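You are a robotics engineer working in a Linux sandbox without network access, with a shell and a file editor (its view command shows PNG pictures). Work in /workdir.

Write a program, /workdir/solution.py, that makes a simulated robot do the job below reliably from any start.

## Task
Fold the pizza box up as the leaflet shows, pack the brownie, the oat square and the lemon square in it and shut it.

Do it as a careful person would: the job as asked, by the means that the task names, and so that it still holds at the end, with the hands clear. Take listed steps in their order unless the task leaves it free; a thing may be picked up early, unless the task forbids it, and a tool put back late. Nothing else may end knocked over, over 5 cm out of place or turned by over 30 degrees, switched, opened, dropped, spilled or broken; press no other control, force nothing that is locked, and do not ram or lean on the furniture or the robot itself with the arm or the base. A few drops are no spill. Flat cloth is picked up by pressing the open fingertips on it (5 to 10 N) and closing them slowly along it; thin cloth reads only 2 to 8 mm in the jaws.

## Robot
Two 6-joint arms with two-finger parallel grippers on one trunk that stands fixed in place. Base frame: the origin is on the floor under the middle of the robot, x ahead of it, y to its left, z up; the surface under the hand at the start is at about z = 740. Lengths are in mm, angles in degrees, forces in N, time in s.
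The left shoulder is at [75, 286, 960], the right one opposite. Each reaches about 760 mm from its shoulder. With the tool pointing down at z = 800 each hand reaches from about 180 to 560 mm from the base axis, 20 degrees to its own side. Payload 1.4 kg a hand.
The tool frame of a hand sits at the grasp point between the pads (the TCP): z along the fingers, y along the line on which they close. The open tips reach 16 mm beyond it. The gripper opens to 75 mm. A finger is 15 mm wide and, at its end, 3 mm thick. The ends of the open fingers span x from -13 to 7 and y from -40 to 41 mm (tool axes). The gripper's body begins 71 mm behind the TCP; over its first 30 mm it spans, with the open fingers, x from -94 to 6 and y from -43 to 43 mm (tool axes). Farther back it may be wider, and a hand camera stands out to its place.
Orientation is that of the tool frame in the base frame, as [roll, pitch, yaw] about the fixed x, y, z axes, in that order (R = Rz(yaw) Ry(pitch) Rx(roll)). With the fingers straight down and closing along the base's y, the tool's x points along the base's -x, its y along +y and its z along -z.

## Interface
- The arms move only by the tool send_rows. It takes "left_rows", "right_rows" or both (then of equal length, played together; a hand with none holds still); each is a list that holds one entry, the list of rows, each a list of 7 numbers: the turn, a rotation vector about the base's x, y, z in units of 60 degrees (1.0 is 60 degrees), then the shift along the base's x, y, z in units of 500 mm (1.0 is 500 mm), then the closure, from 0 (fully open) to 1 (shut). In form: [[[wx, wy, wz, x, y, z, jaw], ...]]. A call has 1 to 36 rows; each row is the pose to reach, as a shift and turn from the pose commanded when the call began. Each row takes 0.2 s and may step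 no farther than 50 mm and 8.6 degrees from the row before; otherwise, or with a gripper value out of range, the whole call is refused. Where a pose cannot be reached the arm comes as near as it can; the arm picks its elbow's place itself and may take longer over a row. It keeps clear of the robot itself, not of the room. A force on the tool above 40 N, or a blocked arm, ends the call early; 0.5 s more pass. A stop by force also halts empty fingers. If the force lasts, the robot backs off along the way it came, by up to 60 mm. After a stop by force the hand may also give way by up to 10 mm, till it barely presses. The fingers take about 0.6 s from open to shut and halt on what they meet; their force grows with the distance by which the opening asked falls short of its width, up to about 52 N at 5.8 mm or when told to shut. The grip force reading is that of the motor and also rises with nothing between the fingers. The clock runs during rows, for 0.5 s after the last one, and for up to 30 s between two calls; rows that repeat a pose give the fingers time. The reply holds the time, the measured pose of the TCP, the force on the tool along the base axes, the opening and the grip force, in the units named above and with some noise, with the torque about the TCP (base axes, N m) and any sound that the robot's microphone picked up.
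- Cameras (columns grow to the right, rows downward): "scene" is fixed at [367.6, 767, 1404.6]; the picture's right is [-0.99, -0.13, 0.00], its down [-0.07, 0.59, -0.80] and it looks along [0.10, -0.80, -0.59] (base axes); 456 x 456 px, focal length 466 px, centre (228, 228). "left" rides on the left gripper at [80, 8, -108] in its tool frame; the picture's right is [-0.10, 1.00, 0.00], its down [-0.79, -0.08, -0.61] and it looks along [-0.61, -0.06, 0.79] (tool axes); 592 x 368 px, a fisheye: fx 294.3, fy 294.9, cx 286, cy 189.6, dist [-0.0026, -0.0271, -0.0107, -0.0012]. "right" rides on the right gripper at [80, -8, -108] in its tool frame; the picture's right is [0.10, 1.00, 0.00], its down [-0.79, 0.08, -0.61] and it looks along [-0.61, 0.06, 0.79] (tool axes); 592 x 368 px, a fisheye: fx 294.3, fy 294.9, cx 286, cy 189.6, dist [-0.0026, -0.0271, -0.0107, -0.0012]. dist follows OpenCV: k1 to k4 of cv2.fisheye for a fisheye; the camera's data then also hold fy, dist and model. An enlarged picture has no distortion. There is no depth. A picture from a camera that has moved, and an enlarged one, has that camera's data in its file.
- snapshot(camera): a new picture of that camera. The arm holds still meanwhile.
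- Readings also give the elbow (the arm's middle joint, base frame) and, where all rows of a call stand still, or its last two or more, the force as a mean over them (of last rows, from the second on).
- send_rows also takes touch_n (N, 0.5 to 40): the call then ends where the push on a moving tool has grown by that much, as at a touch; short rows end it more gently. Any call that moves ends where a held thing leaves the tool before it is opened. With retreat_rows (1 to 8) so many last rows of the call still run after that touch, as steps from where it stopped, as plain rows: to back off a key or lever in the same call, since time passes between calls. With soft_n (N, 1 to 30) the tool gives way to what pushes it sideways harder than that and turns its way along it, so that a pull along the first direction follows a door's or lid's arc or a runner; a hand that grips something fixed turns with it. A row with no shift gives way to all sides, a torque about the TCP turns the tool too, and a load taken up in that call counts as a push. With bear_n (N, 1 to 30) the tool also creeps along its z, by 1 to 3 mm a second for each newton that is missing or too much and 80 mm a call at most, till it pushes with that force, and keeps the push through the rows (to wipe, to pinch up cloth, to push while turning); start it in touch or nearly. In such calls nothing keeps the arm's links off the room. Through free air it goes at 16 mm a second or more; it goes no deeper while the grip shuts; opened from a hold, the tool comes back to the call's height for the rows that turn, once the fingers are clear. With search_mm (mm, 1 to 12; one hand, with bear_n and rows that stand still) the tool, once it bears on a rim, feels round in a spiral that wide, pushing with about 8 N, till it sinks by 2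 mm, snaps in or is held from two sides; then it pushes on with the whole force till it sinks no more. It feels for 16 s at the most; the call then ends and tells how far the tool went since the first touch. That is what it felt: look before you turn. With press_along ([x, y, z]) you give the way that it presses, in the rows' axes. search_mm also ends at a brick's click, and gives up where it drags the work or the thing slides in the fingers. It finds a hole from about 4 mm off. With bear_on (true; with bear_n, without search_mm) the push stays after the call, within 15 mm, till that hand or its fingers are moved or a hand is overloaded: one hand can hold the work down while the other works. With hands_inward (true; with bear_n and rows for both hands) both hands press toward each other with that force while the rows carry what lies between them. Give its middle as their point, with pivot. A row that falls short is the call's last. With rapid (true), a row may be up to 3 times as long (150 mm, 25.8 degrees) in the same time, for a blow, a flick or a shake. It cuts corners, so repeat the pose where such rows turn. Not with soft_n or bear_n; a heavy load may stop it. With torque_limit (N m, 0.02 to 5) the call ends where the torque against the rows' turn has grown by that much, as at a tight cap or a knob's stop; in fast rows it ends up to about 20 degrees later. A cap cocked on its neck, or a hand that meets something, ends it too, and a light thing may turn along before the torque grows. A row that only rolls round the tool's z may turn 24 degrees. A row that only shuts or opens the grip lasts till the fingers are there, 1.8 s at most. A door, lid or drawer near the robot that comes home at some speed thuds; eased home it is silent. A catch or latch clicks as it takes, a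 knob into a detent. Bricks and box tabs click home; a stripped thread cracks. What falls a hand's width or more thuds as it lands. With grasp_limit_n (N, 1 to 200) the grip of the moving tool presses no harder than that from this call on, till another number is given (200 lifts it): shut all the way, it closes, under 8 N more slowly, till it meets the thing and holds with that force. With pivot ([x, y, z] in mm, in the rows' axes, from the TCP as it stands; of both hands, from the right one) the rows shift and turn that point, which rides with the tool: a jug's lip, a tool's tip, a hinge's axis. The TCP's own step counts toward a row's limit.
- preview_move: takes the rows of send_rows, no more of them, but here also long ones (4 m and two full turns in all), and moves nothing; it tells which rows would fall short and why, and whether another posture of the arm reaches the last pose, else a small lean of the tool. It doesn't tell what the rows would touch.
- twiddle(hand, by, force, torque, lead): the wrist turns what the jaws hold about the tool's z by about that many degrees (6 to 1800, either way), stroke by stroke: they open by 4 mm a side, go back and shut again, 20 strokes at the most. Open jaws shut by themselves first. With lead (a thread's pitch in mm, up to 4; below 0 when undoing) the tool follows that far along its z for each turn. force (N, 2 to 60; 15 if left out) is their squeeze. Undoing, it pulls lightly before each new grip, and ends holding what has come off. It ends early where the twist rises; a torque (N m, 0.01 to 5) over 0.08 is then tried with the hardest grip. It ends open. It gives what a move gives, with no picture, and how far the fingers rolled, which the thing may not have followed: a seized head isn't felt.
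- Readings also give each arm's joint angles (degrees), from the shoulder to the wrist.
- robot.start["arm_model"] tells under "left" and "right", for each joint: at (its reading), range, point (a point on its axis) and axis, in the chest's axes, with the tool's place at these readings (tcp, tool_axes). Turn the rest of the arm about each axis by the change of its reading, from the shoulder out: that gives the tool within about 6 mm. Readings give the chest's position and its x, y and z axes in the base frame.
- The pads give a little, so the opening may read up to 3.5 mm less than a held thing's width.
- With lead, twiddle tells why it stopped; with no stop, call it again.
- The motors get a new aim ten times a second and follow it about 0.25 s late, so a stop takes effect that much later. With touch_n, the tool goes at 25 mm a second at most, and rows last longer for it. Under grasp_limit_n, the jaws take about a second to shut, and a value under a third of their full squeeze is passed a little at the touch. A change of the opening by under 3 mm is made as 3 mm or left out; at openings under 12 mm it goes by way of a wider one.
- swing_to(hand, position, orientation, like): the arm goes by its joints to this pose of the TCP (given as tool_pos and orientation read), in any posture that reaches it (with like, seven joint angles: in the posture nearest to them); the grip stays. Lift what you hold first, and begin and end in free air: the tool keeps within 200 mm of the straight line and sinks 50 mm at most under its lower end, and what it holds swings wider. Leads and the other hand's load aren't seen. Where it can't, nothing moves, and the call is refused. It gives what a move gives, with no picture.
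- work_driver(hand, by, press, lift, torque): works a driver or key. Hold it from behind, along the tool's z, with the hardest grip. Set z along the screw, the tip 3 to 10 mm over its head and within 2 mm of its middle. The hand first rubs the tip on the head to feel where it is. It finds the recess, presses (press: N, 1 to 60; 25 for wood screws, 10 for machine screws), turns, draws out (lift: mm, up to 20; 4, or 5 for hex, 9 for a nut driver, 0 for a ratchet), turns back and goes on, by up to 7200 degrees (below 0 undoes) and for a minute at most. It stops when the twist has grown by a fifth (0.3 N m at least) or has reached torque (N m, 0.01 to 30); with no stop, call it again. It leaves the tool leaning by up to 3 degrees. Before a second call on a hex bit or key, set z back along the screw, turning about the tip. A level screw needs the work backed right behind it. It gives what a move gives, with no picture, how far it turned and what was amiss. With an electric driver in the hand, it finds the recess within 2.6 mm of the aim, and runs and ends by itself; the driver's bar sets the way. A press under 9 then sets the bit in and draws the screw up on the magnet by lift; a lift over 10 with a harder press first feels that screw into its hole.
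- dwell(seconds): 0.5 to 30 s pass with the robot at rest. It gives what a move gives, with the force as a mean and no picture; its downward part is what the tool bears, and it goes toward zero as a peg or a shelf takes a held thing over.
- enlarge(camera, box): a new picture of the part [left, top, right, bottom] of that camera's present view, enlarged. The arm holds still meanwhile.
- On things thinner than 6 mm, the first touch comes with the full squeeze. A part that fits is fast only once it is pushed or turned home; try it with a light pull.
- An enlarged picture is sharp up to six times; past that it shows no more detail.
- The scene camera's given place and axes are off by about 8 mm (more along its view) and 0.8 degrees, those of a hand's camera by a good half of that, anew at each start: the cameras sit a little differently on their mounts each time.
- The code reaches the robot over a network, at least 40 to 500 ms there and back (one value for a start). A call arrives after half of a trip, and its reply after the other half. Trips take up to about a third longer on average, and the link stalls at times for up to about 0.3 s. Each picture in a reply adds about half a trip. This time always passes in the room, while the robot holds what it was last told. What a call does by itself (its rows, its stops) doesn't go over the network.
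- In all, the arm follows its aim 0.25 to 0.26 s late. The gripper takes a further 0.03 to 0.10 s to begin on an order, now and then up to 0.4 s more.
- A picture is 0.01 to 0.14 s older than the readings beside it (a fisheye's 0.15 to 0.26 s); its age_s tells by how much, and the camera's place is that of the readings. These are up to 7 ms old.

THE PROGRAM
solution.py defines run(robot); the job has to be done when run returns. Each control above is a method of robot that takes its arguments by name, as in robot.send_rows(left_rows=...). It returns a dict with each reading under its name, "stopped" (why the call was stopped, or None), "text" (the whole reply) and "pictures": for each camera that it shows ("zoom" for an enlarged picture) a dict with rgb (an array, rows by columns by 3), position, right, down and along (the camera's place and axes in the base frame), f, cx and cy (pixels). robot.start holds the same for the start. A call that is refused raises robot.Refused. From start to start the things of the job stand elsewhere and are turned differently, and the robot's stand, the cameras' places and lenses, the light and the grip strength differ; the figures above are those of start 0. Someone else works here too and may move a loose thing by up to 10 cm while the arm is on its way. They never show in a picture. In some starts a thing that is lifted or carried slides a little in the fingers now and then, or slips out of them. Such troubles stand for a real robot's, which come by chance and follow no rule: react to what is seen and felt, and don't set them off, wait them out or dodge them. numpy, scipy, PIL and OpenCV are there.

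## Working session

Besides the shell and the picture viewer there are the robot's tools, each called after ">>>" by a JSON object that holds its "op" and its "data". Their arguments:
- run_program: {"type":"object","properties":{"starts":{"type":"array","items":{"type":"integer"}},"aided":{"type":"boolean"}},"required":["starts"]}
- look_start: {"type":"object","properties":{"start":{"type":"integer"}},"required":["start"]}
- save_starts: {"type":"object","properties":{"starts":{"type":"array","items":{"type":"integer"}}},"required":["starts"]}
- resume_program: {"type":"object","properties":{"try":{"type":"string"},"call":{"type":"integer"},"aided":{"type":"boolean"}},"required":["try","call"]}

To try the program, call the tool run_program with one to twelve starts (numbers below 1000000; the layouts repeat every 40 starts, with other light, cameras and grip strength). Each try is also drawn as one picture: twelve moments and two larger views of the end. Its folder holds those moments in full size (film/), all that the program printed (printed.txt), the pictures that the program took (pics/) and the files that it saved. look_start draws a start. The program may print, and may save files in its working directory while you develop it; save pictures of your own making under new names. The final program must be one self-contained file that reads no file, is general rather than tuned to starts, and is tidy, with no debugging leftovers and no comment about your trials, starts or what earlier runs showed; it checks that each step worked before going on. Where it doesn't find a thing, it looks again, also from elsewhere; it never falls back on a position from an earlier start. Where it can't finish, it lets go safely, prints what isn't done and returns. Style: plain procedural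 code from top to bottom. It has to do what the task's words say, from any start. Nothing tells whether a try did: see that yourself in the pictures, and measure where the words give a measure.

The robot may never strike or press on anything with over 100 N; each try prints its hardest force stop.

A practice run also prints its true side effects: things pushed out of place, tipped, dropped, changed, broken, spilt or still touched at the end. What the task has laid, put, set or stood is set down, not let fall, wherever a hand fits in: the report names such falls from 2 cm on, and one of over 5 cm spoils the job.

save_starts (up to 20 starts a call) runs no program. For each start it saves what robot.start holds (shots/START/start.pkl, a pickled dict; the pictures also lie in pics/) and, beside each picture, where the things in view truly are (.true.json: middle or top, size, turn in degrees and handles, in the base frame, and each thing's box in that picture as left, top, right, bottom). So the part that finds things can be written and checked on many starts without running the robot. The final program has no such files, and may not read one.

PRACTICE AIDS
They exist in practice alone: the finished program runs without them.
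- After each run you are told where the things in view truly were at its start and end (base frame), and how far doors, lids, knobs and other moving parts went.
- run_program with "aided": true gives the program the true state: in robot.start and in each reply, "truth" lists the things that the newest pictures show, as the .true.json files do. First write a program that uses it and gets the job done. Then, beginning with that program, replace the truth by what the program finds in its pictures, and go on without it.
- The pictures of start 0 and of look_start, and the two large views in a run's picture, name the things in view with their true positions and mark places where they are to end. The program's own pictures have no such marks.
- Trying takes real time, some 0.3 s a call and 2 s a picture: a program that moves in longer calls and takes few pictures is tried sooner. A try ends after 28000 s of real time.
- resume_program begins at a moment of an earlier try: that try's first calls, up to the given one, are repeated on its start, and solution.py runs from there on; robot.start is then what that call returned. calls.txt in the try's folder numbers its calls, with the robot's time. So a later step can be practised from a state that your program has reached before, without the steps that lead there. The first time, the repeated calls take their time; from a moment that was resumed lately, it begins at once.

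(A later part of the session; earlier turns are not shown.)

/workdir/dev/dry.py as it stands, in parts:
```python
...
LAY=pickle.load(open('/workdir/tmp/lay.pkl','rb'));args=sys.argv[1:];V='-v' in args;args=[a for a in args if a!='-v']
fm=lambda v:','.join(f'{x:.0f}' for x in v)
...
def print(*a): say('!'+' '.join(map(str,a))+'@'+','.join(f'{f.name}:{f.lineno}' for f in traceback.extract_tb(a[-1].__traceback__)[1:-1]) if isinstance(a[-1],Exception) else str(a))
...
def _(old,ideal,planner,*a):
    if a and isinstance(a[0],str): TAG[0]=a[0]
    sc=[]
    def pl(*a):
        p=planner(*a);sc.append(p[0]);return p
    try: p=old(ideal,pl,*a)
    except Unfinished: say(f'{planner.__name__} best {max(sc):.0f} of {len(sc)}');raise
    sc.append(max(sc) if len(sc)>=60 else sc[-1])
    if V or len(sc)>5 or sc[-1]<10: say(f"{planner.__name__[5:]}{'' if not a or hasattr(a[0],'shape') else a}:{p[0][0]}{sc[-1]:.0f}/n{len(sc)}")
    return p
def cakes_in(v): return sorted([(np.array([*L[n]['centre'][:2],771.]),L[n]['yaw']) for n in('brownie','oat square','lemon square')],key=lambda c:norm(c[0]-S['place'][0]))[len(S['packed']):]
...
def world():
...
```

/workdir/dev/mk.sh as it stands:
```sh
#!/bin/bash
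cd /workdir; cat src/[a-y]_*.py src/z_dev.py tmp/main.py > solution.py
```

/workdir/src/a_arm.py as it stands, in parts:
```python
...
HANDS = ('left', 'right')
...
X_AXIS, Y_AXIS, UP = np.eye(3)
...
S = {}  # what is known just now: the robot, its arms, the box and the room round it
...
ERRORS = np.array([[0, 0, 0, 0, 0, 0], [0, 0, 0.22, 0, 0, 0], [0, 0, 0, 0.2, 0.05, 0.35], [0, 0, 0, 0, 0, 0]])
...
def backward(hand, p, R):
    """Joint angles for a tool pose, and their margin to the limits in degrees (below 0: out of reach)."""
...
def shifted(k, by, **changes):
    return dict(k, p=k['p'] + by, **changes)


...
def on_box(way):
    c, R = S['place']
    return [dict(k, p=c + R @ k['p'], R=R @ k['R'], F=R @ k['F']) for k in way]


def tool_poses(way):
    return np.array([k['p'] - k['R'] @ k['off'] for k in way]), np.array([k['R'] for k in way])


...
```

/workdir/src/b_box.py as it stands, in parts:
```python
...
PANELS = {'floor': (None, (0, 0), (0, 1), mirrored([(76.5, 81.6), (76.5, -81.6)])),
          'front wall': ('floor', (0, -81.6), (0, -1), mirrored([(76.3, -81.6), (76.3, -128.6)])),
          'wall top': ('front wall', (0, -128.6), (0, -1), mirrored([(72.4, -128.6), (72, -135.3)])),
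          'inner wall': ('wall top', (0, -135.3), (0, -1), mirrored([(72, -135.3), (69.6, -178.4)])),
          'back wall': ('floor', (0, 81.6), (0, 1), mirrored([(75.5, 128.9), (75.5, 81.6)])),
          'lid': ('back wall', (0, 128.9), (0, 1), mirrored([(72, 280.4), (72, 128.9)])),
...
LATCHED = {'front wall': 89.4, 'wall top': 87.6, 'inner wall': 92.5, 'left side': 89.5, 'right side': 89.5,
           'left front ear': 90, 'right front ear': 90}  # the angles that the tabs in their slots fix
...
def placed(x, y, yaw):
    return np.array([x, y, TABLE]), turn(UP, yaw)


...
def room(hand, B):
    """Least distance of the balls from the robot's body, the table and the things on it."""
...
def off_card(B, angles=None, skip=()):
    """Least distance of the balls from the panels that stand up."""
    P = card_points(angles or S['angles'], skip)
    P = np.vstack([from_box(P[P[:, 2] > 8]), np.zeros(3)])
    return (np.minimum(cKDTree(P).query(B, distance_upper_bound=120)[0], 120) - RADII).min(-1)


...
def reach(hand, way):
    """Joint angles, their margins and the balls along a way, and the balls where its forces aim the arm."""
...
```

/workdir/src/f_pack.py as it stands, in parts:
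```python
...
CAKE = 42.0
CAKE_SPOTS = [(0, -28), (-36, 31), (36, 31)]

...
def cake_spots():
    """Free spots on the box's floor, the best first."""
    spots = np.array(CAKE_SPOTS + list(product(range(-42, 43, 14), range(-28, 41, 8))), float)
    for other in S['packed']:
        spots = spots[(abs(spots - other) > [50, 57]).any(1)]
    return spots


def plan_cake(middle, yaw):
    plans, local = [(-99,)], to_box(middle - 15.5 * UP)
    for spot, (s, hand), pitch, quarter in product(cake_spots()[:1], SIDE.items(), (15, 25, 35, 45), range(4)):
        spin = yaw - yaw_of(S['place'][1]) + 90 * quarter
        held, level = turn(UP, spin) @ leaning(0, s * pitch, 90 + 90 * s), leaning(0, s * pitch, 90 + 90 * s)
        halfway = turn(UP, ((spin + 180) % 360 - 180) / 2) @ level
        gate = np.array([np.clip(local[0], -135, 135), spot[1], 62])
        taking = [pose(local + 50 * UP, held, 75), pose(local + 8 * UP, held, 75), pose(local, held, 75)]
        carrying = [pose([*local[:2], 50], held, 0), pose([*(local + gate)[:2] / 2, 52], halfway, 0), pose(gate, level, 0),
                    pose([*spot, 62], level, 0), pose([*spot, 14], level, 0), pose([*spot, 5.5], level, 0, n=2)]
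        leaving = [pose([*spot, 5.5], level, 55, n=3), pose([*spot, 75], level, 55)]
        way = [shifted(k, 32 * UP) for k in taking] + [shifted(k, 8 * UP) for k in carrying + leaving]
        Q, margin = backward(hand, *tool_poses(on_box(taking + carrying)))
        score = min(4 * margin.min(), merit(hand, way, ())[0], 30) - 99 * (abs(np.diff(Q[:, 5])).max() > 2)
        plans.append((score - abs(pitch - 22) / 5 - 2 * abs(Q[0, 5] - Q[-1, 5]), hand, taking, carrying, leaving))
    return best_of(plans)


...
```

```bash
cd /workdir; (timeout 280 python3 dev/dry.py 1-5 0 9 27 > tmp/d0.txt 2>&1 &) ; cat > tmp/t_c2.py <<'E'
src=open('/workdir/dev/dry.py').read().split("first,last=map")[0]
import sys;sys.argv=['x']
exec(src)
for s in (20,1,33,0):
    L=LAY[s];st=pickle.load(open(f'/workdir/shots/{s}/start.pkl','rb'))
    S.clear();S.update(reply=st,errors={h:ERRORS for h in HANDS},angles={n:0 for n in PANELS},packed=[]);world()
    S['angles'].update({n:87 for n in PANELS if 'ear' in n});S['angles'].update(LATCHED);S['angles'].update({'lid flap':37,'left lid wing':93,'right lid wing':93,'back wall':44,'lid':6})
    S['place']=placed(365,np.clip(S['place'][0][1],60,150),-90)
    for c in cakes_in(0):
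        sc,hand,t,ca,le=plan_cake(*c)
        way = on_box([shifted(k, 32 * UP) for k in t] + [shifted(k, 8 * UP) for k in ca + le])
        Q,m,B,a=reach(hand,way)
        print(s,fm(c[0]),f'{c[1]:.0f}',hand,f'{sc:.0f}','margin',fm(backward(hand,*tool_poses(on_box(t+ca)))[1]),'room',fm(room(hand,B)),'card',fm(off_card(B)))
        S['packed'].append(ca[-1]['p'][:2])
E
python3 tmp/t_c2.py; sleep 45; cat tmp/d0.txt | cut -c1-600
```

```text
[0] 409,74,-52 e275 |1 drag>415,74,-90 |2 |3 |4 drag>335,102,-90 drag>255,130,-90 |5 drag>390,130,-90 raise:r23/n7 t756 cpu17
[9] 440,198,-76 e175 |1 drag>400,195,-90 |2 drag>400,150,-90 drag>400,165,-90 |3 |4 drag>255,180,-90 flap('right lid wing',):l7/n2 flap('right lid wing',):l7/n2 flap('right lid wing',):l7/n2 flap('right lid wing',):l7/n2 |5 drag>365,150,-90 t771 cpu16
```

```bash
cd /workdir; python3 tmp/t_c2.py 2>&1 | tail -20; cat tmp/d0.txt | cut -c1-400
```

```text
[0] 409,74,-52 e275 |1 drag>415,74,-90 |2 |3 |4 drag>335,102,-90 drag>255,130,-90 |5 drag>390,130,-90 raise:r23/n7 t756 cpu17
[9] 440,198,-76 e175 |1 drag>400,195,-90 |2 drag>400,150,-90 drag>400,165,-90 |3 |4 drag>255,180,-90 flap('right lid wing',):l7/n2 flap('right lid wing',):l7/n2 flap('right lid wing',):l7/n2 flap('right lid wing',):l7/n2 |5 drag>365,150,-90 t771 cpu16
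```

```bash
cd /workdir; sed -i 's/^exec(src)/P=print;exec(src)/; s/        print(s,/        P(s,/' tmp/t_c2.py; python3 tmp/t_c2.py 2>&1 | tail -20; cat tmp/d0.txt | cut -c1-900 | tail -1
```

```text
20 657,-79,771 143 right -5 margin 9,11,11,10,56,52,62,62,62 room 64,22,14,24,45,75,75,27,18,18,88 card 76,76,76,76,76,62,46,26,22,-0,36
20 599,-147,771 133 right 12 margin 32,35,35,33,58,61,13,16,16 room 64,22,14,25,69,102,102,54,46,46,115 card 76,76,76,76,76,62,46,29,24,5,42
20 540,-216,771 142 right 11 margin 42,46,47,44,58,54,22,25,26 room 65,23,15,25,72,106,106,58,49,49,119 card 76,76,76,76,76,61,42,23,19,4,42
1 527,-78,771 11 right 5 margin 36,40,40,38,66,62,27,30,31 room 65,23,15,25,41,106,106,58,49,49,119 card 76,76,76,76,76,61,47,30,25,2,37
1 540,-167,771 2 right 10 margin 67,70,71,69,66,61,13,16,16 room 64,22,14,25,27,87,102,54,46,46,115 card 76,76,76,76,76,62,46,29,24,5,42
1 553,-256,771 12 right 10 margin 48,51,52,49,65,54,22,25,26 room 65,23,15,25,27,87,106,58,49,49,119 card 76,76,76,76,76,61,42,23,19,4,42
33 607,-60,771 156 right 3 margin 5,7,8,6,54,61,46,49,50 room 64,22,14,25,71,102,102,54,46,46,115 card 76,76,76,76,72,62,46,28,24,3,37
33 564,-139,771 146 right 12 margin 41,44,44,42,61,60,14,17,17 room 64,22,14,25,53,102,102,54,46,46,115 card 76,76,76,76,76,62,46,29,24,5,42
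33 522,-219,771 155 right 10 margin 45,49,50,47,56,54,22,26,26 room 65,23,15,25,56,106,106,58,49,49,119 card 76,76,76,76,76,61,42,23,19,4,42
0 450,-248,771 -69 right 6 margin 58,56,55,57,52,57,56,60,60 room 65,23,15,25,52,106,106,58,49,49,119 card 76,76,76,76,76,61,47,30,25,2,37
0 536,-222,771 -79 right 12 margin 54,58,58,56,66,56,23,27,27 room 65,23,15,25,45,99,106,58,49,49,119 card 76,76,76,76,76,61,46,33,31,5,42
0 622,-196,771 -70 right 9 margin 10,13,14,11,50,56,47,51,51 room 65,23,15,25,44,99,106,58,49,49,119 card 76,76,76,76,75,61,42,23,19,4,42
[27] 269,170,-92 e125 |1 drag>360,195,-90 |2 drag>360,150,-78 ear(-1, -1):l17/n6 |3 drag>390,180,-78 roll:r30/n33 |4 drag>255,180,-90 flap('right lid wing',):l7/n2 flap('right lid wing',):l7/n2 flap('right lid wing',):l7/n2 flap('right lid wing',):l7/n2 |5 drag>350,150,-90 t760 cpu24
```

```bash
cd /workdir; python3 - <<'E'
p='src/f_pack.py';s=open(p).read()
s=s.replace("CAKE_SPOTS = [(0, -28), (-36, 31), (36, 31)]","CAKE_SPOTS = [(0, -26), (-36, 32), (36, 32)]")
s=s.replace("[shifted(k, 8 * UP) for k in carrying + leaving]","[shifted(k, 8 * UP, w=CAKE) for k in carrying]")
s=s.replace("product(range(-42, 43, 14), range(-28, 41, 8))","product(range(-42, 43, 14), range(-26, 39, 8))")
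open(p,'w').write(s)
E
echo "LAST=6" > tmp/main.py; dev/mk.sh; timeout 100 python3 dev/dry.py 6-6 20 1 33 | sed -E 's/\?pack_cakes.carry_cake:[lr] room-?[0-9]+ apart[0-9]+ //g'
```

```text
[20] 339,153,-100 e225 |6 drag>365,150,-90 t112 cpu2
[1] 383,165,-89 e225 |6 t92 cpu1
[33] 437,148,-97 e225 |6 drag>365,148,-90 t113 cpu1
```

>>> {"op": "run_program", "data": {"starts": [0,9,27,34], "aided": true}}

```text
start 0: the program ran to its end; ended at 726 s after 323 calls; force stops 0; side effects: none; picture: runs/058_start0/film.png
truly, at the start (base frame, mm): pizza box middle [409.0, 74.0, 741.0], turned -52.0 degrees; brownie middle [450.0, -248.0, 761.0], turned -69.0 degrees; pizza box inside top [411.0, 75.0, 743.0], turned -52.0 degrees; oat square middle [536.0, -222.0, 761.0], turned -79.0 degrees; lemon square middle [622.0, -196.0, 761.0], turned -70.0 degrees; pizza box left front ear middle [263.0, 87.0, 741.0], turned to -0.0 degrees (shut 90.0, open 0.0); pizza box front wall middle [326.0, 9.0, 741.0], turned to -0.0 degrees (shut 90.0, open 0.0); pizza box wall top middle [305.0, -7.0, 741.0], turned to -0.0 degrees (shut 90.0, open 0.0); pizza box inner wall middle [284.0, -24.0, 741.0], turned to -0.0 degrees (shut 90.0, open 0.0); pizza box left side middle [348.0, 153.0, 741.0], turned to -0.0 degrees (shut 90.0, open 0.0); pizza box right front ear middle [386.0, -71.0, 741.0], turned to -0.0 degrees (shut 90.0, open 0.0); pizza box left back ear middle [430.0, 217.0, 741.0], turned to 0.0 degrees (shut 90.0, open 0.0); pizza box right side middle [471.0, -5.0, 741.0], turned to -0.0 degrees (shut 90.0, open 0.0); pizza box back wall middle [492.0, 138.0, 741.0], turned to -0.0 degrees (shut 90.0, open 0.0); serving board middle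 [536.0, -222.0, 746.0], turned -73.0 degrees; carbon cartridge middle [439.0, 345.0, 790.0], turned -90.0 degrees
truly, at the end (base frame, mm): pizza box middle [417.0, 59.0, 741.0], turned -77.0 degrees; brownie middle [450.0, -248.0, 761.0], turned -69.0 degrees; pizza box inside top [419.0, 59.0, 743.0], turned -77.0 degrees; oat square middle [536.0, -222.0, 761.0], turned -79.0 degrees; lemon square middle [622.0, -196.0, 761.0], turned -70.0 degrees; pizza box left side middle [399.0, 137.0, 765.0], turned to 82.4 degrees (shut 90.0, open 0.0); pizza box left front ear middle [294.0, 114.0, 764.0], turned to -6.1 degrees (shut 90.0, open 0.0); pizza box front wall middle [315.0, 35.0, 742.0], turned to 0.1 degrees (shut 90.0, open 0.0); pizza box right side middle [441.0, -38.0, 742.0], turned to 0.3 degrees (shut 90.0, open 0.0); pizza box wall top middle [289.0, 28.0, 742.0], turned to 0.0 degrees (shut 90.0, open 0.0); pizza box left back ear middle [500.0, 164.0, 764.0], turned to -6.2 degrees (shut 90.0, open 0.0); pizza box back wall middle [520.0, 84.0, 742.0], turned to 0.0 degrees (shut 90.0, open 0.0); pizza box right front ear middle [336.0, -63.0, 742.0], turned to 0.2 degrees (shut 90.0, open 0.0); pizza box inner wall middle [263.0, 22.0, 742.0], turned to 0.0 degrees (shut 90.0, open 0.0); pizza box right back ear middle [542.0, -14.0, 742.0], turned to 0.4 degrees (shut 90.0, open 0.0); pizza box lid middle [617.0, 107.0, 742.0], turned to -0.0 degrees (shut 90.0, open 0.0)
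truly, parts that move: pizza box left front ear turns from 90 (shut) to 0 (open) degrees: -0 at the start, -19 to 0.1 on the way, -6.1 at the end; pizza box front wall turns from 90 (shut) to 0 (open) degrees: -0 at the start, -0 to 0.4 on the way, 0.1 at the end; pizza box wall top turns from 90 (shut) to 0 (open) degrees: -0 at the start, -0 to -0 on the way, 0 at the end; pizza box inner wall turns from 90 (shut) to 0 (open) degrees: -0 at the start, -0 to -0 on the way, 0 at the end; pizza box left side turns from 90 (shut) to 0 (open) degrees: -0 at the start, -0 to 146 on the way, 82.4 at the end; pizza box right front ear turns from 90 (shut) to 0 (open) degrees: -0 at the start, -0 to 0.2 on the way, 0.2 at the end; pizza box left back ear turns from 90 (shut) to 0 (open) degrees: 0 at the start, -19.2 to 0.1 on the way, -6.2 at the end; pizza box right side turns from 90 (shut) to 0 (open) degrees: -0 at the start, -0 to 0.3 on the way, 0.3 at the end

start 9: the program ran to its end; ended at 164 s after 75 calls; force stops 0; side effects: none; picture: runs/058_start9/film.png
truly, at the start (base frame, mm): pizza box middle [440.0, 198.0, 741.0], turned -76.0 degrees; brownie middle [303.0, -113.0, 761.0], turned -55.0 degrees; pizza box inside top [442.0, 198.0, 743.0], turned -76.0 degrees; oat square middle [380.0, -67.0, 761.0], turned -65.0 degrees; lemon square middle [457.0, -21.0, 761.0], turned -56.0 degrees; pizza box front wall middle [338.0, 172.0, 741.0], turned to -0.0 degrees (shut 90.0, open 0.0); pizza box wall top middle [312.0, 165.0, 741.0], turned to -0.0 degrees (shut 90.0, open 0.0); pizza box inner wall middle [286.0, 159.0, 741.0], turned to 0.0 degrees (shut 90.0, open 0.0); pizza box left front ear middle [311.0, 268.0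, 741.0], turned to -0.0 degrees (shut 90.0, open 0.0); pizza box left side middle [415.0, 295.0, 741.0], turned to -0.0 degrees (shut 90.0, open 0.0); pizza box right front ear middle [360.0, 75.0, 741.0], turned to -0.0 degrees (shut 90.0, open 0.0); serving board middle [380.0, -67.0, 746.0], turned -59.0 degrees; pizza box right side middle [464.0, 101.0, 741.0], turned to -0.0 degrees (shut 90.0, open 0.0); carbon cartridge middle [339.0, 445.0, 790.0], turned -90.0 degrees; pizza box back wall middle [542.0, 223.0, 741.0], turned to -0.0 degrees (shut 90.0, open 0.0); pizza box left back ear middle [517.0, 320.0, 741.0], turned to 0.0 degrees (shut 90.0, open 0.0)
truly, at the end (base frame, mm): pizza box middle [440.0, 199.0, 741.0], turned -75.0 degrees; brownie middle [303.0, -113.0, 761.0], turned -55.0 degrees; pizza box inside top [441.0, 200.0, 743.0], turned -75.0 degrees; oat square middle [380.0, -67.0, 761.0], turned -65.0 degrees; lemon square middle [457.0, -21.0, 761.0], turned -56.0 degrees; pizza box left front ear middle [310.0, 268.0, 744.0], turned to 0.0 degrees (shut 90.0, open 0.0); pizza box left side middle [413.0, 296.0, 744.0], turned to 6.1 degrees (shut 90.0, open 0.0); carbon cartridge middle [339.0, 445.0, 790.0], turned -90.0 degrees; mineral cartridge middle [424.0, 445.0, 790.0], turned -90.0 degrees; pizza box front wall middle [338.0, 172.0, 742.0], turned to 0.4 degrees (shut 90.0, open 0.0); pizza box wall top middle [312.0, 165.0, 742.0], turned to -0.0 degrees (shut 90.0, open 0.0); pizza box inner wall middle [286.0, 158.0, 742.0], turned to -0.0 degrees (shut 90.0, open 0.0); pizza box left back ear middle [514.0, 323.0, 744.0], turned to 0.6 degrees (shut 90.0, open 0.0); sediment cartridge middle [509.0, 445.0, 790.0],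 turned -90.0 degrees; pizza box back wall middle [541.0, 227.0, 742.0], turned to 0.0 degrees (shut 90.0, open 0.0); pizza box right front ear middle [362.0, 75.0, 742.0], turned to 0.0 degrees (shut 90.0, open 0.0)
truly, parts that move: pizza box front wall turns from 90 (shut) to 0 (open) degrees: -0 at the start, -0 to 0.4 on the way, 0.4 at the end; pizza box wall top turns from 90 (shut) to 0 (open) degrees: -0 at the start, -0 to -0 on the way, -0 at the end; pizza box inner wall turns from 90 (shut) to 0 (open) degrees: 0 at the start, 0 to 0 on the way, -0 at the end; pizza box left front ear turns from 90 (shut) to 0 (open) degrees: -0 at the start, -0 to -0 on the way, 0 at the end; pizza box left side turns from 90 (shut) to 0 (open) degrees: -0 at the start, -0 to 6.1 on the way, 6.1 at the end; pizza box right front ear turns from 90 (shut) to 0 (open) degrees: -0 at the start, -0 to -0 on the way, 0 at the end; pizza box right side turns from 90 (shut) to 0 (open) degrees: -0 at the start, -0 to -0 on the way, 0 at the end; pizza box back wall turns from 90 (shut) to 0 (open) degrees: -0 at the start, -0 to 0.9 on the way, 0 at the end

start 27: the program ran to its end; ended at 1287 s after 538 calls; force stops 0; side effects: none; picture: runs/058_start27/film.png
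truly, at the start (base frame, mm): pizza box middle [269.0, 170.0, 741.0], turned -92.0 degrees; brownie middle [481.0, -10.0, 761.0], turned 165.0 degrees; pizza box inside top [271.0, 170.0, 743.0], turned -92.0 degrees; oat square middle [451.0, -95.0, 761.0], turned 155.0 degrees; lemon square middle [421.0, -180.0, 761.0], turned 164.0 degrees; pizza box right side middle [267.0, 70.0, 741.0], turned to -0.0 degrees (shut 90.0, open 0.0); serving board middle [451.0, -95.0, 746.0], turned 161.0 degrees; pizza box right front ear middle [159.0, 73.0, 741.0], turned to -0.0 degrees (shut 90.0, open 0.0); pizza box front wall middle [164.0, 173.0, 741.0], turned to -0.0 degrees (shut 90.0, open 0.0); pizza box right back ear middle [371.0, 67.0, 741.0], turned to 0.0 degrees (shut 90.0, open 0.0); pizza box back wall middle [375.0, 167.0, 741.0], turned to -0.0 degrees (shut 90.0, open 0.0); pizza box left side middle [272.0, 270.0, 741.0], turned to -0.0 degrees (shut 90.0, open 0.0); pizza box left front ear middle [165.0, 273.0, 741.0], turned to -0.0 degrees (shut 90.0, open 0.0); pizza box left back ear middle [377.0, 267.0, 741.0], turned to 0.0 degrees (shut 90.0, open 0.0); pizza box right lid wing middle [475.0, 74.0, 741.0], turned to 0.0 degrees (shut 90.0, open 0.0); pizza box lid middle [475.0, 164.0, 741.0], turned to 0.0 degrees (shut 90.0, open 0.0)
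truly, at the end (base frame, mm): pizza box middle [348.0, 184.0, 741.0], turned -87.0 degrees; brownie middle [318.0, 175.0, 752.0], turned -177.0 degrees; pizza box inside top [350.0, 184.0, 743.0], turned -87.0 degrees; oat square middle [378.0, 213.0, 752.0], turned -177.0 degrees; lemon square middle [381.0, 143.0, 752.0], turned -177.0 degrees; carbon cartridge middle [289.0, 445.0, 790.0], turned -90.0 degrees; mineral cartridge middle [374.0, 445.0, 790.0], turned -90.0 degrees; seal ring middle [249.0, 593.0, 762.0], turned -90.0 degrees; blue tray middle [314.0, -438.0, 755.0], turned -90.0 degrees; seal ring middle [249.0, 685.0, 762.0], turned -90.0 degrees; sediment cartridge middle [459.0, 445.0, 790.0], turned -90.0 degrees; seal board middle [249.0, 685.0, 750.0], turned -90.0 degrees; pizza box left side middle [344.0, 261.0, 765.0], turned to 89.2 degrees (shut 90.0, open 0.0); filter base middle [410.0, 685.0, 774.0], turned -90.0 degrees; gooseneck spout middle [551.0, 445.0, 841.0], turned -90.0 degrees; seal ring middle [249.0, 777.0, 762.0], turned -90.0 degrees
truly, parts that move: pizza box right side turns from 90 (shut) to 0 (open) degrees: -0 at the start, -0 to 149.9 on the way, 89.2 at the end; pizza box right front ear turns from 90 (shut) to 0 (open) degrees: -0 at the start, -31.1 to 164.7 on the way, 89.6 at the end; pizza box front wall turns from 90 (shut) to 0 (open) degrees: -0 at the start, -0.2 to 90.5 on the way, 89.4 at the end; pizza box right back ear turns from 90 (shut) to 0 (open) degrees: 0 at the start, -31.5 to 165.8 on the way, 86.3 at the end; pizza box back wall turns from 90 (shut) to 0 (open) degrees: -0 at the start, -1.7 to 66.3 on the way, 35.3 at the end; pizza box left side turns from 90 (shut) to 0 (open)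 degrees: -0 at the start, -0 to 151 on the way, 89.2 at the end; pizza box left front ear turns from 90 (shut) to 0 (open) degrees: -0 at the start, -36.1 to 172 on the way, 89.6 at the end; pizza box left back ear turns from 90 (shut) to 0 (open) degrees: 0 at the start, -36.6 to 172 on the way, 88.8 at the end

start 34: the program ran to its end; ended at 533 s after 214 calls; force stops 4, the hardest at 40 N; side effects: none; picture: runs/058_start34/film.png
truly, at the start (base frame, mm): pizza box middle [347.0, 99.0, 741.0], turned -90.0 degrees; brownie middle [446.0, -125.0, 761.0], turned 171.0 degrees; pizza box inside top [348.0, 99.0, 743.0], turned -90.0 degrees; oat square middle [426.0, -213.0, 761.0], turned 161.0 degrees; lemon square middle [407.0, -301.0, 761.0], turned 170.0 degrees; pizza box right front ear middle [239.0, -1.0, 741.0], turned to -0.0 degrees (shut 90.0, open 0.0); pizza box front wall middle [241.0, 99.0, 741.0], turned to -0.0 degrees (shut 90.0, open 0.0); pizza box wall top middle [215.0, 99.0, 741.0], turned to -0.0 degrees (shut 90.0, open 0.0); pizza box right side middle [347.0, -2.0, 741.0], turned to 0.0 degrees (shut 90.0, open 0.0); pizza box inner wall middle [188.0, 99.0, 741.0], turned to -0.0 degrees (shut 90.0, open 0.0); pizza box left front ear middle [239.0, 199.0, 741.0], turned to -0.0 degrees (shut 90.0, open 0.0); pizza box left side middle [347.0, 199.0, 741.0], turned to 0.0 degrees (shut 90.0, open 0.0); pizza box right back ear middle [451.0, -1.0, 741.0], turned to 0.0 degrees (shut 90.0, open 0.0); pizza box back wall middle [452.0, 99.0, 741.0], turned to -0.0 degrees (shut 90.0, open 0.0); serving board middle [426.0, -213.0, 746.0], turned 167.0 degrees; pizza box left back ear middle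 [451.0, 199.0, 741.0], turned to 0.0 degrees (shut 90.0, open 0.0)
truly, at the end (base frame, mm): pizza box middle [427.0, 134.0, 742.0], turned -101.0 degrees; brownie middle [446.0, -125.0, 761.0], turned 171.0 degrees; pizza box inside top [429.0, 134.0, 743.0], turned -101.0 degrees; oat square middle [426.0, -213.0, 761.0], turned 161.0 degrees; lemon square middle [407.0, -301.0, 761.0], turned 170.0 degrees; pizza box inner wall middle [272.0, 164.0, 743.0], turned to 1.3 degrees (shut 90.0, open 0.0); pizza box wall top middle [298.0, 159.0, 742.0], turned to 1.3 degrees (shut 90.0, open 0.0); pizza box right front ear middle [307.0, 73.0, 765.0], turned to -9.9 degrees (shut 90.0, open 0.0); pizza box left front ear middle [337.0, 215.0, 765.0], turned to 29.4 degrees (shut 90.0, open 0.0); pizza box front wall middle [324.0, 154.0, 742.0], turned to -0.0 degrees (shut 90.0, open 0.0); seal ring middle [349.0, 493.0, 762.0], turned -90.0 degrees; carbon cartridge middle [389.0, 345.0, 790.0], turned -90.0 degrees; pizza box right side middle [413.0, 57.0, 765.0], turned to 86.2 degrees (shut 90.0, open 0.0); pizza box left side middle [442.0, 209.0, 765.0], turned to 90.1 degrees (shut 90.0, open 0.0); seal ring middle [349.0, 585.0, 762.0], turned -90.0 degrees; seal board middle [349.0, 585.0, 750.0], turned -90.0 degrees
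truly, parts that move: pizza box right front ear turns from 90 (shut) to 0 (open) degrees: -0 at the start, -27.5 to 0.3 on the way, -9.9 at the end; pizza box front wall turns from 90 (shut) to 0 (open) degrees: -0 at the start, -4.8 to 0.5 on the way, -0 at the end; pizza box wall top turns from 90 (shut) to 0 (open) degrees: -0 at the start, -0.2 to 2.7 on the way, 1.3 at the end; pizza box right side turns from 90 (shut) to 0 (open) degrees: 0 at the start, 0 to 148.9 on the way, 86.2 at the end; pizza box inner wall turns from 90 (shut) to 0 (open) degrees: -0 at the start, -0.1 to 1.5 on the way, 1.3 at the end; pizza box left front ear turns from 90 (shut) to 0 (open) degrees: -0 at the start, -40.4 to 60.8 on the way, 29.4 at the end; pizza box left side turns from 90 (shut) to 0 (open) degrees: 0 at the start, 0 to 152.5 on the way, 90.1 at the end; pizza box right back ear turns from 90 (shut) to 0 (open) degrees: 0 at the start, -27.8 to 0.5 on the way, -10.1 at the end
```

```bash
cd /workdir; for s in 0 9 34; do echo "--- $s"; grep -v '^[0-9]*   \.' runs/058_start$s/out.txt | cut -c1-170 | head -48; tail -n 12 runs/058_start$s/out.txt | cut -c1-170; done
```

```text
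--- 0
0 ===== finding the box cpu0
44 survey [86, 84, 83, 86, 81, 59, 76, 86, 81, 87, 84, 87, 83, 86, 81, 83, 88, 89, 88, 82, 92] gauge [-10.3  10.5   1.7] edge 266.0 275.0 399,84,-50
44 ===== folding the sides up cpu20
44 => plan_flap left side
44 drag 399,84,-50 -> 406,84,-90
47 glance l ok before 0,0,0 after -0,0,0
52 look l q0.87 d0,-0,0  | 420,64,-57 
52 drag 410,74,-55 -> 406,84,-90
54 glance l ok before 0,-0,0 after 1,0,0
59 look l q0.87 d0,0,0  | 420,63,-58 
59 drag 410,73,-56 -> 406,84,-90
61 glance l ok before 0,0,0 after -0,0,0
66 look l q0.87 d1,-0,-0  | 420,61,-59 
66 drag 411,71,-58 -> 406,84,-90
68 glance l ok before 1,-0,-0 after 0,0,-0
73 look l q0.86 d0,-0,-0  | 422,54,-62 
73 drag 412,64,-61 -> 406,84,-90
75 glance l ok before 0,-0,-0 after -0,1,0
80 look l q0.86 d-0,-0,-0  | 422,54,-62 
80 planned right score 18 n6 cpu5 t173 412,64,-61
83 glance r ok before -0,-0,-0 after 0,3,-0
99 look r q0.90 d-0,4,0 ls38/37 | 419,55,-62 
99 => plan_flap left side
99 drag 408,69,-60 -> 406,84,-90
102 glance l ok before -0,4,0 after -0,1,1
107 look l q0.85 d0,1,1  | 421,52,-63 
107 drag 411,64,-61 -> 406,84,-90
109 glance l ok before 0,1,1 after 0,1,1
114 look l q0.85 d1,-0,1  | 421,53,-63 
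114 drag 412,63,-61 -> 406,84,-90
116 glance l ok before 1,-0,1 after -0,1,1
121 look l q0.85 d0,1,1  | 421,52,-63 
121 drag 411,63,-61 -> 406,84,-90
123 glance l ok before 0,1,1 after 1,2,1
128 look l q0.86 d0,1,0  | 421,52,-63 
128 drag 411,63,-61 -> 406,84,-90
130 glance l ok before 0,1,0 after 0,1,1
135 look l q0.85 d1,0,0  | 421,52,-63 
135 planned right score 18 n6 cpu9 t294 411,63,-61
138 glance r ok before 1,0,0 after 0,2,0
142 look r q0.85 d0,6,0 ls41/37 | 433,34,-62 
142 => plan_flap left side
142 drag 423,50,-60 -> 406,84,-90
145 glance l ok before 0,6,0 after 2,1,1
150 look l q0.85 d0,1,-0  | 423,45,-65 
150 drag 413,56,-63 -> 406,84,-90
152 glance l ok before 0,1,-0 after 1,1,0
157 look l q0.88 d1,1,0  | 420,50,-67 
e "solution.py", line 852, in look
    place, angles, quality = locate(go_and_see(hand, tried[-1]), choices)
                             ~~~~~~^^^^^^^^^^^^^^^^^^^^^^^^^^^^^^^^^^^^^^
  File "solution.py", line 1757, in <lambda>
    old=globals()[name];globals()[name]=lambda *a,**k:f(old,*a,**k)
                                                      ~^^^^^^^^^^^^
  File "solution.py", line 1772, in _
    say(len(LOG),'look'+' BAD'*bad,view['hand'][0],f'q{q:.2f} d{fm(d)}',' '.join(f'{ab(n)}{angles[n]:.0f}/{T.get(n,0):.0f}' for n in PANELS if n in asked or abs(angles[n]
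                        ~~~~~~^~~~
TypeError: can't multiply sequence by non-int of type 'numpy.bool'

323 end t726 cpu80 417,59,-77 
--- 9
0 ===== finding the box cpu1
44 survey [76, 84, 80, 80, 88, 87, 79, 76, 90, 87, 73, 88, 85, 86, 71, 75, 89, 87, 82, 89, 91] gauge [-15.3  16.8   3.3] edge 166.0 175.0 425,215,-73
44 ===== folding the sides up cpu20
44 => plan_flap left side
44 planned left score 24 n1 cpu0 t83 425,215,-73
47 glance l ok before 0,0,0 after -3,4,-0
55 look BAD l q0.87 d-4,4,-1 ls14/0 | 438,203,-76 
55 => plan_flap left side
55 planned left score 24 n1 cpu0 t122 423,220,-73
57 glance l ok before 0,0,0 after -3,4,-0
65 look BAD l q0.90 d-5,4,-1 ls13/6 | 440,202,-75 
65 => plan_flap left side
65 planned left score 24 n1 cpu0 t143 425,219,-72
67 glance l ok before 0,0,0 after -4,5,-0
e "solution.py", line 852, in look
    place, angles, quality = locate(go_and_see(hand, tried[-1]), choices)
                             ~~~~~~^^^^^^^^^^^^^^^^^^^^^^^^^^^^^^^^^^^^^^
  File "solution.py", line 1757, in <lambda>
    old=globals()[name];globals()[name]=lambda *a,**k:f(old,*a,**k)
                                                      ~^^^^^^^^^^^^
  File "solution.py", line 1772, in _
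    say(len(LOG),'look'+' BAD'*bad,view['hand'][0],f'q{q:.2f} d{fm(d)}',' '.join(f'{ab(n)}{angles[n]:.0f}/{T.get(n,0):.0f}' for n in PANELS if n in asked or abs(angles[n]
                        ~~~~~~^~~~
TypeError: can't multiply sequence by non-int of type 'numpy.bool'

75 end t164 cpu23 440,199,-75 
e "solution.py", line 852, in look
    place, angles, quality = locate(go_and_see(hand, tried[-1]), choices)
                             ~~~~~~^^^^^^^^^^^^^^^^^^^^^^^^^^^^^^^^^^^^^^
  File "solution.py", line 1757, in <lambda>
    old=globals()[name];globals()[name]=lambda *a,**k:f(old,*a,**k)
                                                      ~^^^^^^^^^^^^
  File "solution.py", line 1772, in _
    say(len(LOG),'look'+' BAD'*bad,view['hand'][0],f'q{q:.2f} d{fm(d)}',' '.join(f'{ab(n)}{angles[n]:.0f}/{T.get(n,0):.0f}' for n in PANELS if n in asked or abs(angles[n]
                        ~~~~~~^~~~
TypeError: can't multiply sequence by non-int of type 'numpy.bool'

75 end t164 cpu23 440,199,-75 
--- 34
0 ===== finding the box cpu1
44 survey [88, 87, 85, 83, 84, 89, 87, 87, 91, 85, 88, 82, 84, 85, 89, 88, 84, 86, 87, 89, 89] gauge [-4.2 -2.6 -0.1] edge 226.0 225.0 343,96,-90
44 ===== folding the sides up cpu19
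44 => plan_flap left side
44 drag 343,96,-90 -> 400,96,-90
47 glance l ok before 0,0,0 after 1,-1,0
52 look l q0.88 d-0,1,0  | 396,97,-89 
52 planned left score 21 n2 cpu1 t116 391,96,-89
54 glance l ok before -0,1,0 after 1,3,0
70 look l q0.89 d1,4,-1 ls32/32 | 395,99,-88 
70 => plan_flap left side
70 planned left score 21 n1 cpu0 t154 392,101,-89
72 glance l ok before 1,4,-1 after 1,4,-1
76 look l q0.88 d-1,3,-0 ls50/49 | 396,94,-88 
76 => plan_flap left side
76 planned left score 21 n1 cpu0 t173 391,94,-89
78 glance l ok before -1,3,-0 after 1,2,-0
82 look l q0.88 d0,3,0 ls45/43 | 395,96,-89 
82 => plan_flap left side
82 planned left score 21 n1 cpu0 t190 391,96,-89
84 glance l ok before 0,3,0 after 2,3,0
88 look l q0.89 d-1,3,0 ls61/60 | 396,96,-89 
88 => plan_flap left side
88 planned left score 21 n1 cpu0 t208 391,96,-89
90 glance l ok before -1,3,0 after 1,2,0
!! 91 stopped in row 12 (left hand): the force on the tool passed its limit at 40 N (the readings are from after the stop); the commanded pose is now the measured one
91 PRINT Setback: stopped in row 12 (left hand): the force on the tool passed its limit at 40 N (the readings are from after the stop); the commanded pose is now the meas
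95 look l q0.89 d-0,3,-1 ls61/60 | 396,94,-88 
95 => plan_flap left side
95 planned left score 21 n1 cpu0 t222 391,94,-89
97 glance l ok before -0,3,-1 after 1,2,-0
101 look l q0.89 d-0,2,0 ls56/55 | 397,92,-88 
101 => plan_flap left side
101 planned left score 21 n1 cpu1 t241 392,92,-88
103 glance l ok before -0,2,0 after 1,2,0
107 look l q0.70 d-1,3,-0 ls77/77 | 398,92,-88 
107 => plan_flap left side
107 planned left score 21 n1 cpu1 t261 393,92,-88
109 glance l ok before -1,3,-0 after 0,2,0
113 look l q0.66 d-1,2,0 ls80/84 lfe0/-7 lbe0/-8 | 398,92,-88 
113 => plan_flap left side
113 planned left score 21 n1 cpu0 t281 393,92,-88
115 glance l ok before -1,2,0 after 1,1,0
119 look l q0.73 d-0,2,0 ls83/87 | 398,92,-88 
119 => plan_flap left side
119 planned left score 21 n1 cpu0 t301 394,92,-88
121 glance l ok before -0,2,0 after 1,1,0
125 look BAD l q0.81 d-1,2,-0 ls84/90 lfe-7/-21 lbe-8/-21 | 399,96,-88 
e "solution.py", line 852, in look
    place, angles, quality = locate(go_and_see(hand, tried[-1]), choices)
                             ~~~~~~^^^^^^^^^^^^^^^^^^^^^^^^^^^^^^^^^^^^^^
  File "solution.py", line 1757, in <lambda>
    old=globals()[name];globals()[name]=lambda *a,**k:f(old,*a,**k)
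                                                      ~^^^^^^^^^^^^
  File "solution.py", line 1772, in _
    say(len(LOG),'look'+' BAD'*bad,view['hand'][0],f'q{q:.2f} d{fm(d)}',' '.join(f'{ab(n)}{angles[n]:.0f}/{T.get(n,0):.0f}' for n in PANELS if n in asked or abs(angles[n]
                        ~~~~~~^~~~
TypeError: can't multiply sequence by non-int of type 'numpy.bool'

214 end t533 cpu49 427,134,-101 
```

```bash
cd /workdir; sed -i "s/'look'+' BAD'\*bad/'look'+' BAD'*int(bad)/" src/z_dev.py; cat > dev/sum.py <<'E'
#!/usr/bin/env python3
# compact summary of runs: sum.py RUN [starts...]
import sys,glob,re
for d in sorted(glob.glob('/workdir/runs/%s_*'%sys.argv[1])):
    if sys.argv[2:] and d.split('start')[1] not in sys.argv[2:]: continue
    o=['['+d.split('start')[1]+']']
    for l in open(d+'/out.txt'):
        w=l.split()
        if len(w)<2 or w[1]=='.': continue
        if w[1]=='=====': o.append('\n |'+w[0])
        elif w[1]=='survey': o.append(l[l.index('gauge'):].strip())
        elif w[1]=='=>': o.append(w[2][5:]+':'+''.join(x[0] if x[0]!='-' else 'm' for x in w[3:]))
        elif w[1]=='planned': o[-1]+='' ;o.append(w[2][0]+('' if float(w[4])>10 else w[4]))
        elif w[1]=='drag': o.append(f'D({w[2]}>{w[4]})')
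        elif w[1]=='look': o.append(w[0]+('BAD' if 'BAD' in l else '')+'{'+' '.join(l.split('|')[0].split()[(4 if 'BAD' in l else 3):]).replace('q0.','q')+'}')
        elif w[1]=='glance':
            if w[3]!='ok': o.append(w[0]+'MOVED')
        elif w[1]=='PRINT': o.append(w[0]+'!'+' '.join(w[2:14]))
        elif w[0]=='!!': 
            if 'stopped' not in l: o.append(' '.join(w[1:9]))
        elif w[1]=='end': o.append(l.strip()[:120])
        elif 'Error' in l or 'Unfinished' in l: o.append(l.strip()[:150])
    print(' '.join(o))
E
chmod +x dev/sum.py; dev/sum.py 058 27; dev/sum.py 058 34 | tail -n 1
```

```text
[27] 
 |0 gauge [ 3.7 -9.8 -1.6] edge 166.0 125.0 273,160,-94 
 |44 flap:ls D(273,160,-94>385,195,-78) 52{q90 d-1,-1,-0} l 70{q89 d-0,-2,-0 ls37/37} flap:ls l 76{q88 d-2,-2,-0 ls56/55} flap:ls l 82{q85 d-3,-3,-0 ls74/74} flap:ls l 88{q78 d-2,-3,0 ls82/82 lfe0/-6 lbe0/-6} flap:ls l 94{q73 d-3,-2,-0 ls81/86 lfe0/-10 lbe0/-11} flap:ls l 100BAD{q73 d-4,-3,-1 ls78/89} flap:rs l 110BAD{q89 d0,-4,0 rs5/0} flap:rs l 120{q89 d0,-4,-0 rs7/3} flap:rs l 130{q89 d-0,-4,-0 rs7/3} flap:rs l 148{q89 d0,-4,-0 rs34/34} flap:rs l 154{q88 d-0,-6,-0 rs55/53} flap:rs l 160{q87 d-1,-4,-0 rs76/75} flap:rs l 166{q75 d-1,-4,-0 rs83/83 rfe0/-7 rbe0/-7} flap:rs l 172{q58 d-0,-4,-0 rs87/87 rbe-7/-12} 
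 |172 ear:mm D(368,207,-86>385,195,-78) 179{q84 d-2,-4,-1 rbe-7/-12} D(382,199,-82>400,210,-78) 186{q82 d-1,-5,-0 rbe-7/-12} l 190 right hand out of reach, approached as 190!Setback: an arm fell short 191 right hand out of reach, approached as 195BAD{q81 d-1,-1,-1 lfe-10/-15 rbe-7/-12} ear:mm l 199 left hand out of reach, approached as 199!Setback: an arm fell short 205{q82 d-2,-2,-1 lfe-10/-15} ear:mm l 217BAD{q81 d-1,-2,-0 ls83/71 lfe72/65} ear:mm D(407,197,-84>385,195,-78) 225{q90 d-2,-5,-1} l 238{q88 d-1,-2,-1 lfe96/91} ear:1m D(390,197,-81>370,180,-78) 246{q86 d-3,-4,-0 lfe96/91} r 258{q82 d-3,-4,-0 lfe96/91 rfe86/84} ear:m1 l 271{q79 d1,-4,-0 lfe96/91 lbe87/89} ear:11 l 283{q89 d1,-5,-0 lfe96/91 rbe84/86} 
 |283 tip: l 291{q87 d-2,-3,-1 fw18/16 wt0/1 iw0/1 lfe96/90} roll: r8 297 right hand out of reach, approached as 297!Setback: an arm fell short 303{q70 d-5,-1,-1 fw16/16 wt4/1 iw2/1 lfe96/90} roll: D(372,182,-79>385,195,-78) 310{q85 d-3,-4,-0} r 321 heard: click, click 326BAD{q78 d-1,-4,-0 fw90/89 wt63/90 iw87/89 ls84/89 rs84/89 rfe84/90} 
 |326 flap:lf D(384,191,-79>255,191,-90) 331 left hand out of reach, approached as 331!Setback: an arm fell short 335{q76 d0,1,0} 337{q71 d-1,3,0} l 347BAD{q74 d4,0,-1 lf-2/9} flap:lf l 361{q77 d3,-0,-0 lf41/38} flap:rlw l 371{q68 d1,0,-0 rlw8/6} flap:rlw l 389{q68 d1,0,-1 rlw39/37} flap:rlw l 395{q60 d2,-1,-0 rlw55/54} flap:rlw l 401{q61 d2,-1,-0 rlw75/74} flap:rlw l 407{q57 d1,-1,0 rlw94/93} flap:llw l 417{q74 d2,2,-0 llw13/9} flap:llw l 431{q75 d2,1,-1 lf43/37 llw37/35} flap:llw l 437{q78 d-0,1,-0 lf43/37 llw40/36} flap:llw l 443{q80 d-0,2,0 lf44/37 llw50/48} flap:llw l 449{q81 d-0,2,0 llw76/74} flap:llw l 455BAD{q80 d-1,1,-0 llw86/93} 
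 |455 raise: D(240,182,-91>350,150,-90) 462{q68 d-2,0,-1} D(318,161,-91>350,150,-90) 469{q62 d-6,-2,-1} D(334,150,-90>350,150,-90) 476{q60 d-5,-3,-1 lf31/37} D(337,150,-90>350,180,-90) 483{q68 d-5,-2,-1 lf29/37} r 499{q71 d-1,-4,-1 bw35/36 l12/11} 
 |499 510{q71 d-0,-1,-0} cake:1 r cake:1 r cake:1 r 537{q71 d0,-2,-1} 538 end t1287 cpu109 348,184,-87
 |201 ear:mm l TypeError: can't multiply sequence by non-int of type 'numpy.bool' 214 end t533 cpu49 427,134,-101
```

```bash
cd /workdir; awk '$1>=47 && $1<=60' runs/058_start0/out.txt | cut -c1-150; echo; awk '$1>=47 && $1<=66' runs/058_start9/out.txt | cut -c1-150; echo;  awk '$1>=54 && $1<=113' runs/058_start34/out.txt | grep -v 'planned\|=>\|glance' | cut -c1-150
```

```text
47 glance l ok before 0,0,0 after -0,0,0
48   . l 0,40,3 e1,-3,0 F1,0,-14 w65.9 | 409,74,-52 
49   . l 30,36,3 e4,-5,-0 F6,0,-13 w66.2 | 420,64,-57 
50   . l 30,36,63 e2,-4,-1 F-0,-0,3 w66.0 | 420,64,-57 
52 look l q0.87 d0,-0,0  | 420,64,-57 
52 drag 410,74,-55 -> 406,84,-90
54 glance l ok before 0,-0,0 after 1,0,0
55   . l 0,40,3 e3,0,0 F1,0,-15 w65.9 | 420,64,-57 
56   . l 12,35,3 e12,-7,2 F5,-1,-12 w66.1 | 420,63,-58 
57   . l 12,35,63 e2,-7,-3 F-0,-0,3 w66.0 | 420,63,-58 
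59 look l q0.87 d0,0,0  | 420,63,-58 
59 drag 410,73,-56 -> 406,84,-90

47 glance l ok before 0,0,0 after -3,4,-0
48   . l -69,0,3 e0,2,2 F3,2,-17 w57.7 | 440,198,-76 
49   . l -75,0,3 e-4,2,1 F2,1,-18 w46.0 | 439,200,-76 
50   . l -74,0,3 e-4,1,1 F4,1,-18 w43.3 | 439,200,-76 
51   . l -73,0,3 e10,1,-9 F-0,1,-14 w0.0 | 438,206,-77 
52   . l -73,0,3 e-8,2,2 F1,1,-17 w57.7 | 438,206,-77 
53   . l -51,0,62 e-0,-1,1 F-0,0,3 w74.9 | 438,203,-76 
55 look BAD l q0.87 d-4,4,-1 ls14/0 | 438,203,-76 
55 => plan_flap left side
55 planned left score 24 n1 cpu0 t122 423,220,-73
57 glance l ok before 0,0,0 after -3,4,-0
58   . l -69,0,3 e-0,2,1 F3,1,-18 w60.1 | 438,203,-76 
59   . l -75,0,3 e-1,1,0 F2,1,-19 w46.8 | 437,206,-76 
60   . l -74,0,3 e-2,0,1 F3,1,-20 w46.4 | 437,206,-76 
61   . l -73,0,3 e3,1,-3 F0,2,-15 w26.5 | 438,208,-76 ls6
62   . l -73,0,3 e-4,2,2 F0,1,-19 w57.3 | 438,208,-76 
63   . l -51,0,62 e-1,-3,0 F-1,0,4 w74.9 | 440,202,-75 
65 look BAD l q0.90 d-5,4,-1 ls13/6 | 440,202,-75 
65 => plan_flap left side
65 planned left score 24 n1 cpu0 t143 425,219,-72

55   . l -69,0,3 e-1,2,2 F3,0,-16 w57.7 | 396,97,-89 
56   . l -75,0,3 e-5,2,1 F2,0,-18 w45.9 | 395,102,-89 
57   . l -74,0,3 e-5,1,1 F4,0,-20 w45.9 | 395,102,-89 
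58   . l -73,0,3 e-3,-2,0 F1,0,-14 w42.5 | 395,102,-89 ls34
59   . l -73,0,3 e-3,-1,1 F-0,-0,-18 w57.7 | 395,102,-89 ls9
60   . l -73,0,3 e-7,2,2 F1,-0,-14 w58.5 | 395,102,-89 
61   . l -74,0,3 e-7,0,1 F3,0,-17 w43.3 | 395,103,-89 
62   . l -73,0,3 e-3,-4,0 F1,0,-15 w42.5 | 395,103,-89 ls57
63   . l -73,0,3 e-2,-4,0 F-1,-0,-19 w57.4 | 395,103,-89 ls25
64   . l -73,0,3 e-8,1,2 F1,0,-14 w58.5 | 395,103,-89 ls16
65   . l -74,0,3 e-7,-1,1 F3,0,-17 w42.2 | 395,104,-89 
66   . l -73,0,3 e-3,-5,-0 F2,0,-15 w41.4 | 395,104,-89 ls69
67   . l -73,0,3 e-2,-5,-0 F-1,-0,-18 w57.4 | 395,104,-89 ls32
68   . l -51,0,62 e-1,0,0 F-1,-0,4 w75.1 | 395,99,-88 
70 look l q0.89 d1,4,-1 ls32/32 | 395,99,-88 
73   . l -47,0,3 e-7,-4,-1 F5,-0,-15 w34.8 | 396,95,-88 ls95
74   . l -47,0,57 e-1,-1,-1 F-0,-1,3 w69.9 | 396,94,-88 ls49
76 look l q0.88 d-1,3,-0 ls50/49 | 396,94,-88 
79   . l -38,0,3 e3,-5,-0 F4,1,-14 w40.7 | 396,94,-88 ls113
80   . l -38,0,57 e-0,1,1 F-0,-0,1 w69.9 | 395,96,-89 ls43
82 look l q0.88 d0,3,0 ls45/43 | 395,96,-89 
85   . l -41,0,3 e3,-4,-1 F3,0,-15 w38.1 | 396,96,-89 ls113
86   . l -41,0,57 e-2,-3,-1 F-0,-0,2 w70.3 | 396,96,-89 ls60
88 look l q0.89 d-1,3,0 ls61/60 | 396,96,-89 
91 PRINT Setback: stopped in row 12 (left hand): the force on the tool passed its limit at 40 N (the readings are from after the stop); the commanded 
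92   . l -64,2,77 e-3,0,-2 F0,-1,5 w75.1 | 396,94,-88 
95 look l q0.89 d-0,3,-1 ls61/60 | 396,94,-88 
98   . l -53,0,23 e5,-3,-2 F3,0,-20 w27.0 | 396,95,-88 lbe-9 lfe-9 ls139
99   . l -30,0,57 e0,0,1 F-0,-0,1 w70.3 | 397,92,-88 lbe0 lfe0 ls55
101 look l q0.89 d-0,2,0 ls56/55 | 397,92,-88 
104   . l -55,0,22 e4,-4,-2 F3,0,-20 w25.5 | 397,92,-88 lbe-6 lfe-6 ls138
105   . l -34,0,57 e-1,1,0 F-0,-1,1 w69.6 | 398,92,-88 lbe-0 lfe-0 ls77
107 look l q0.70 d-1,3,-0 ls77/77 | 398,92,-88 
110   . l -41,0,14 e3,-2,7 F1,0,-29 w22.6 | 398,92,-88 lbe-22 lfe-22 ls147
111   . l -20,0,57 e-0,-0,-0 F-0,-0,1 w70.7 | 398,92,-88 lbe-8 lfe-7 ls84
113 look l q0.66 d-1,2,0 ls80/84 lfe0/-7 lbe0/-8 | 398,92,-88 
```

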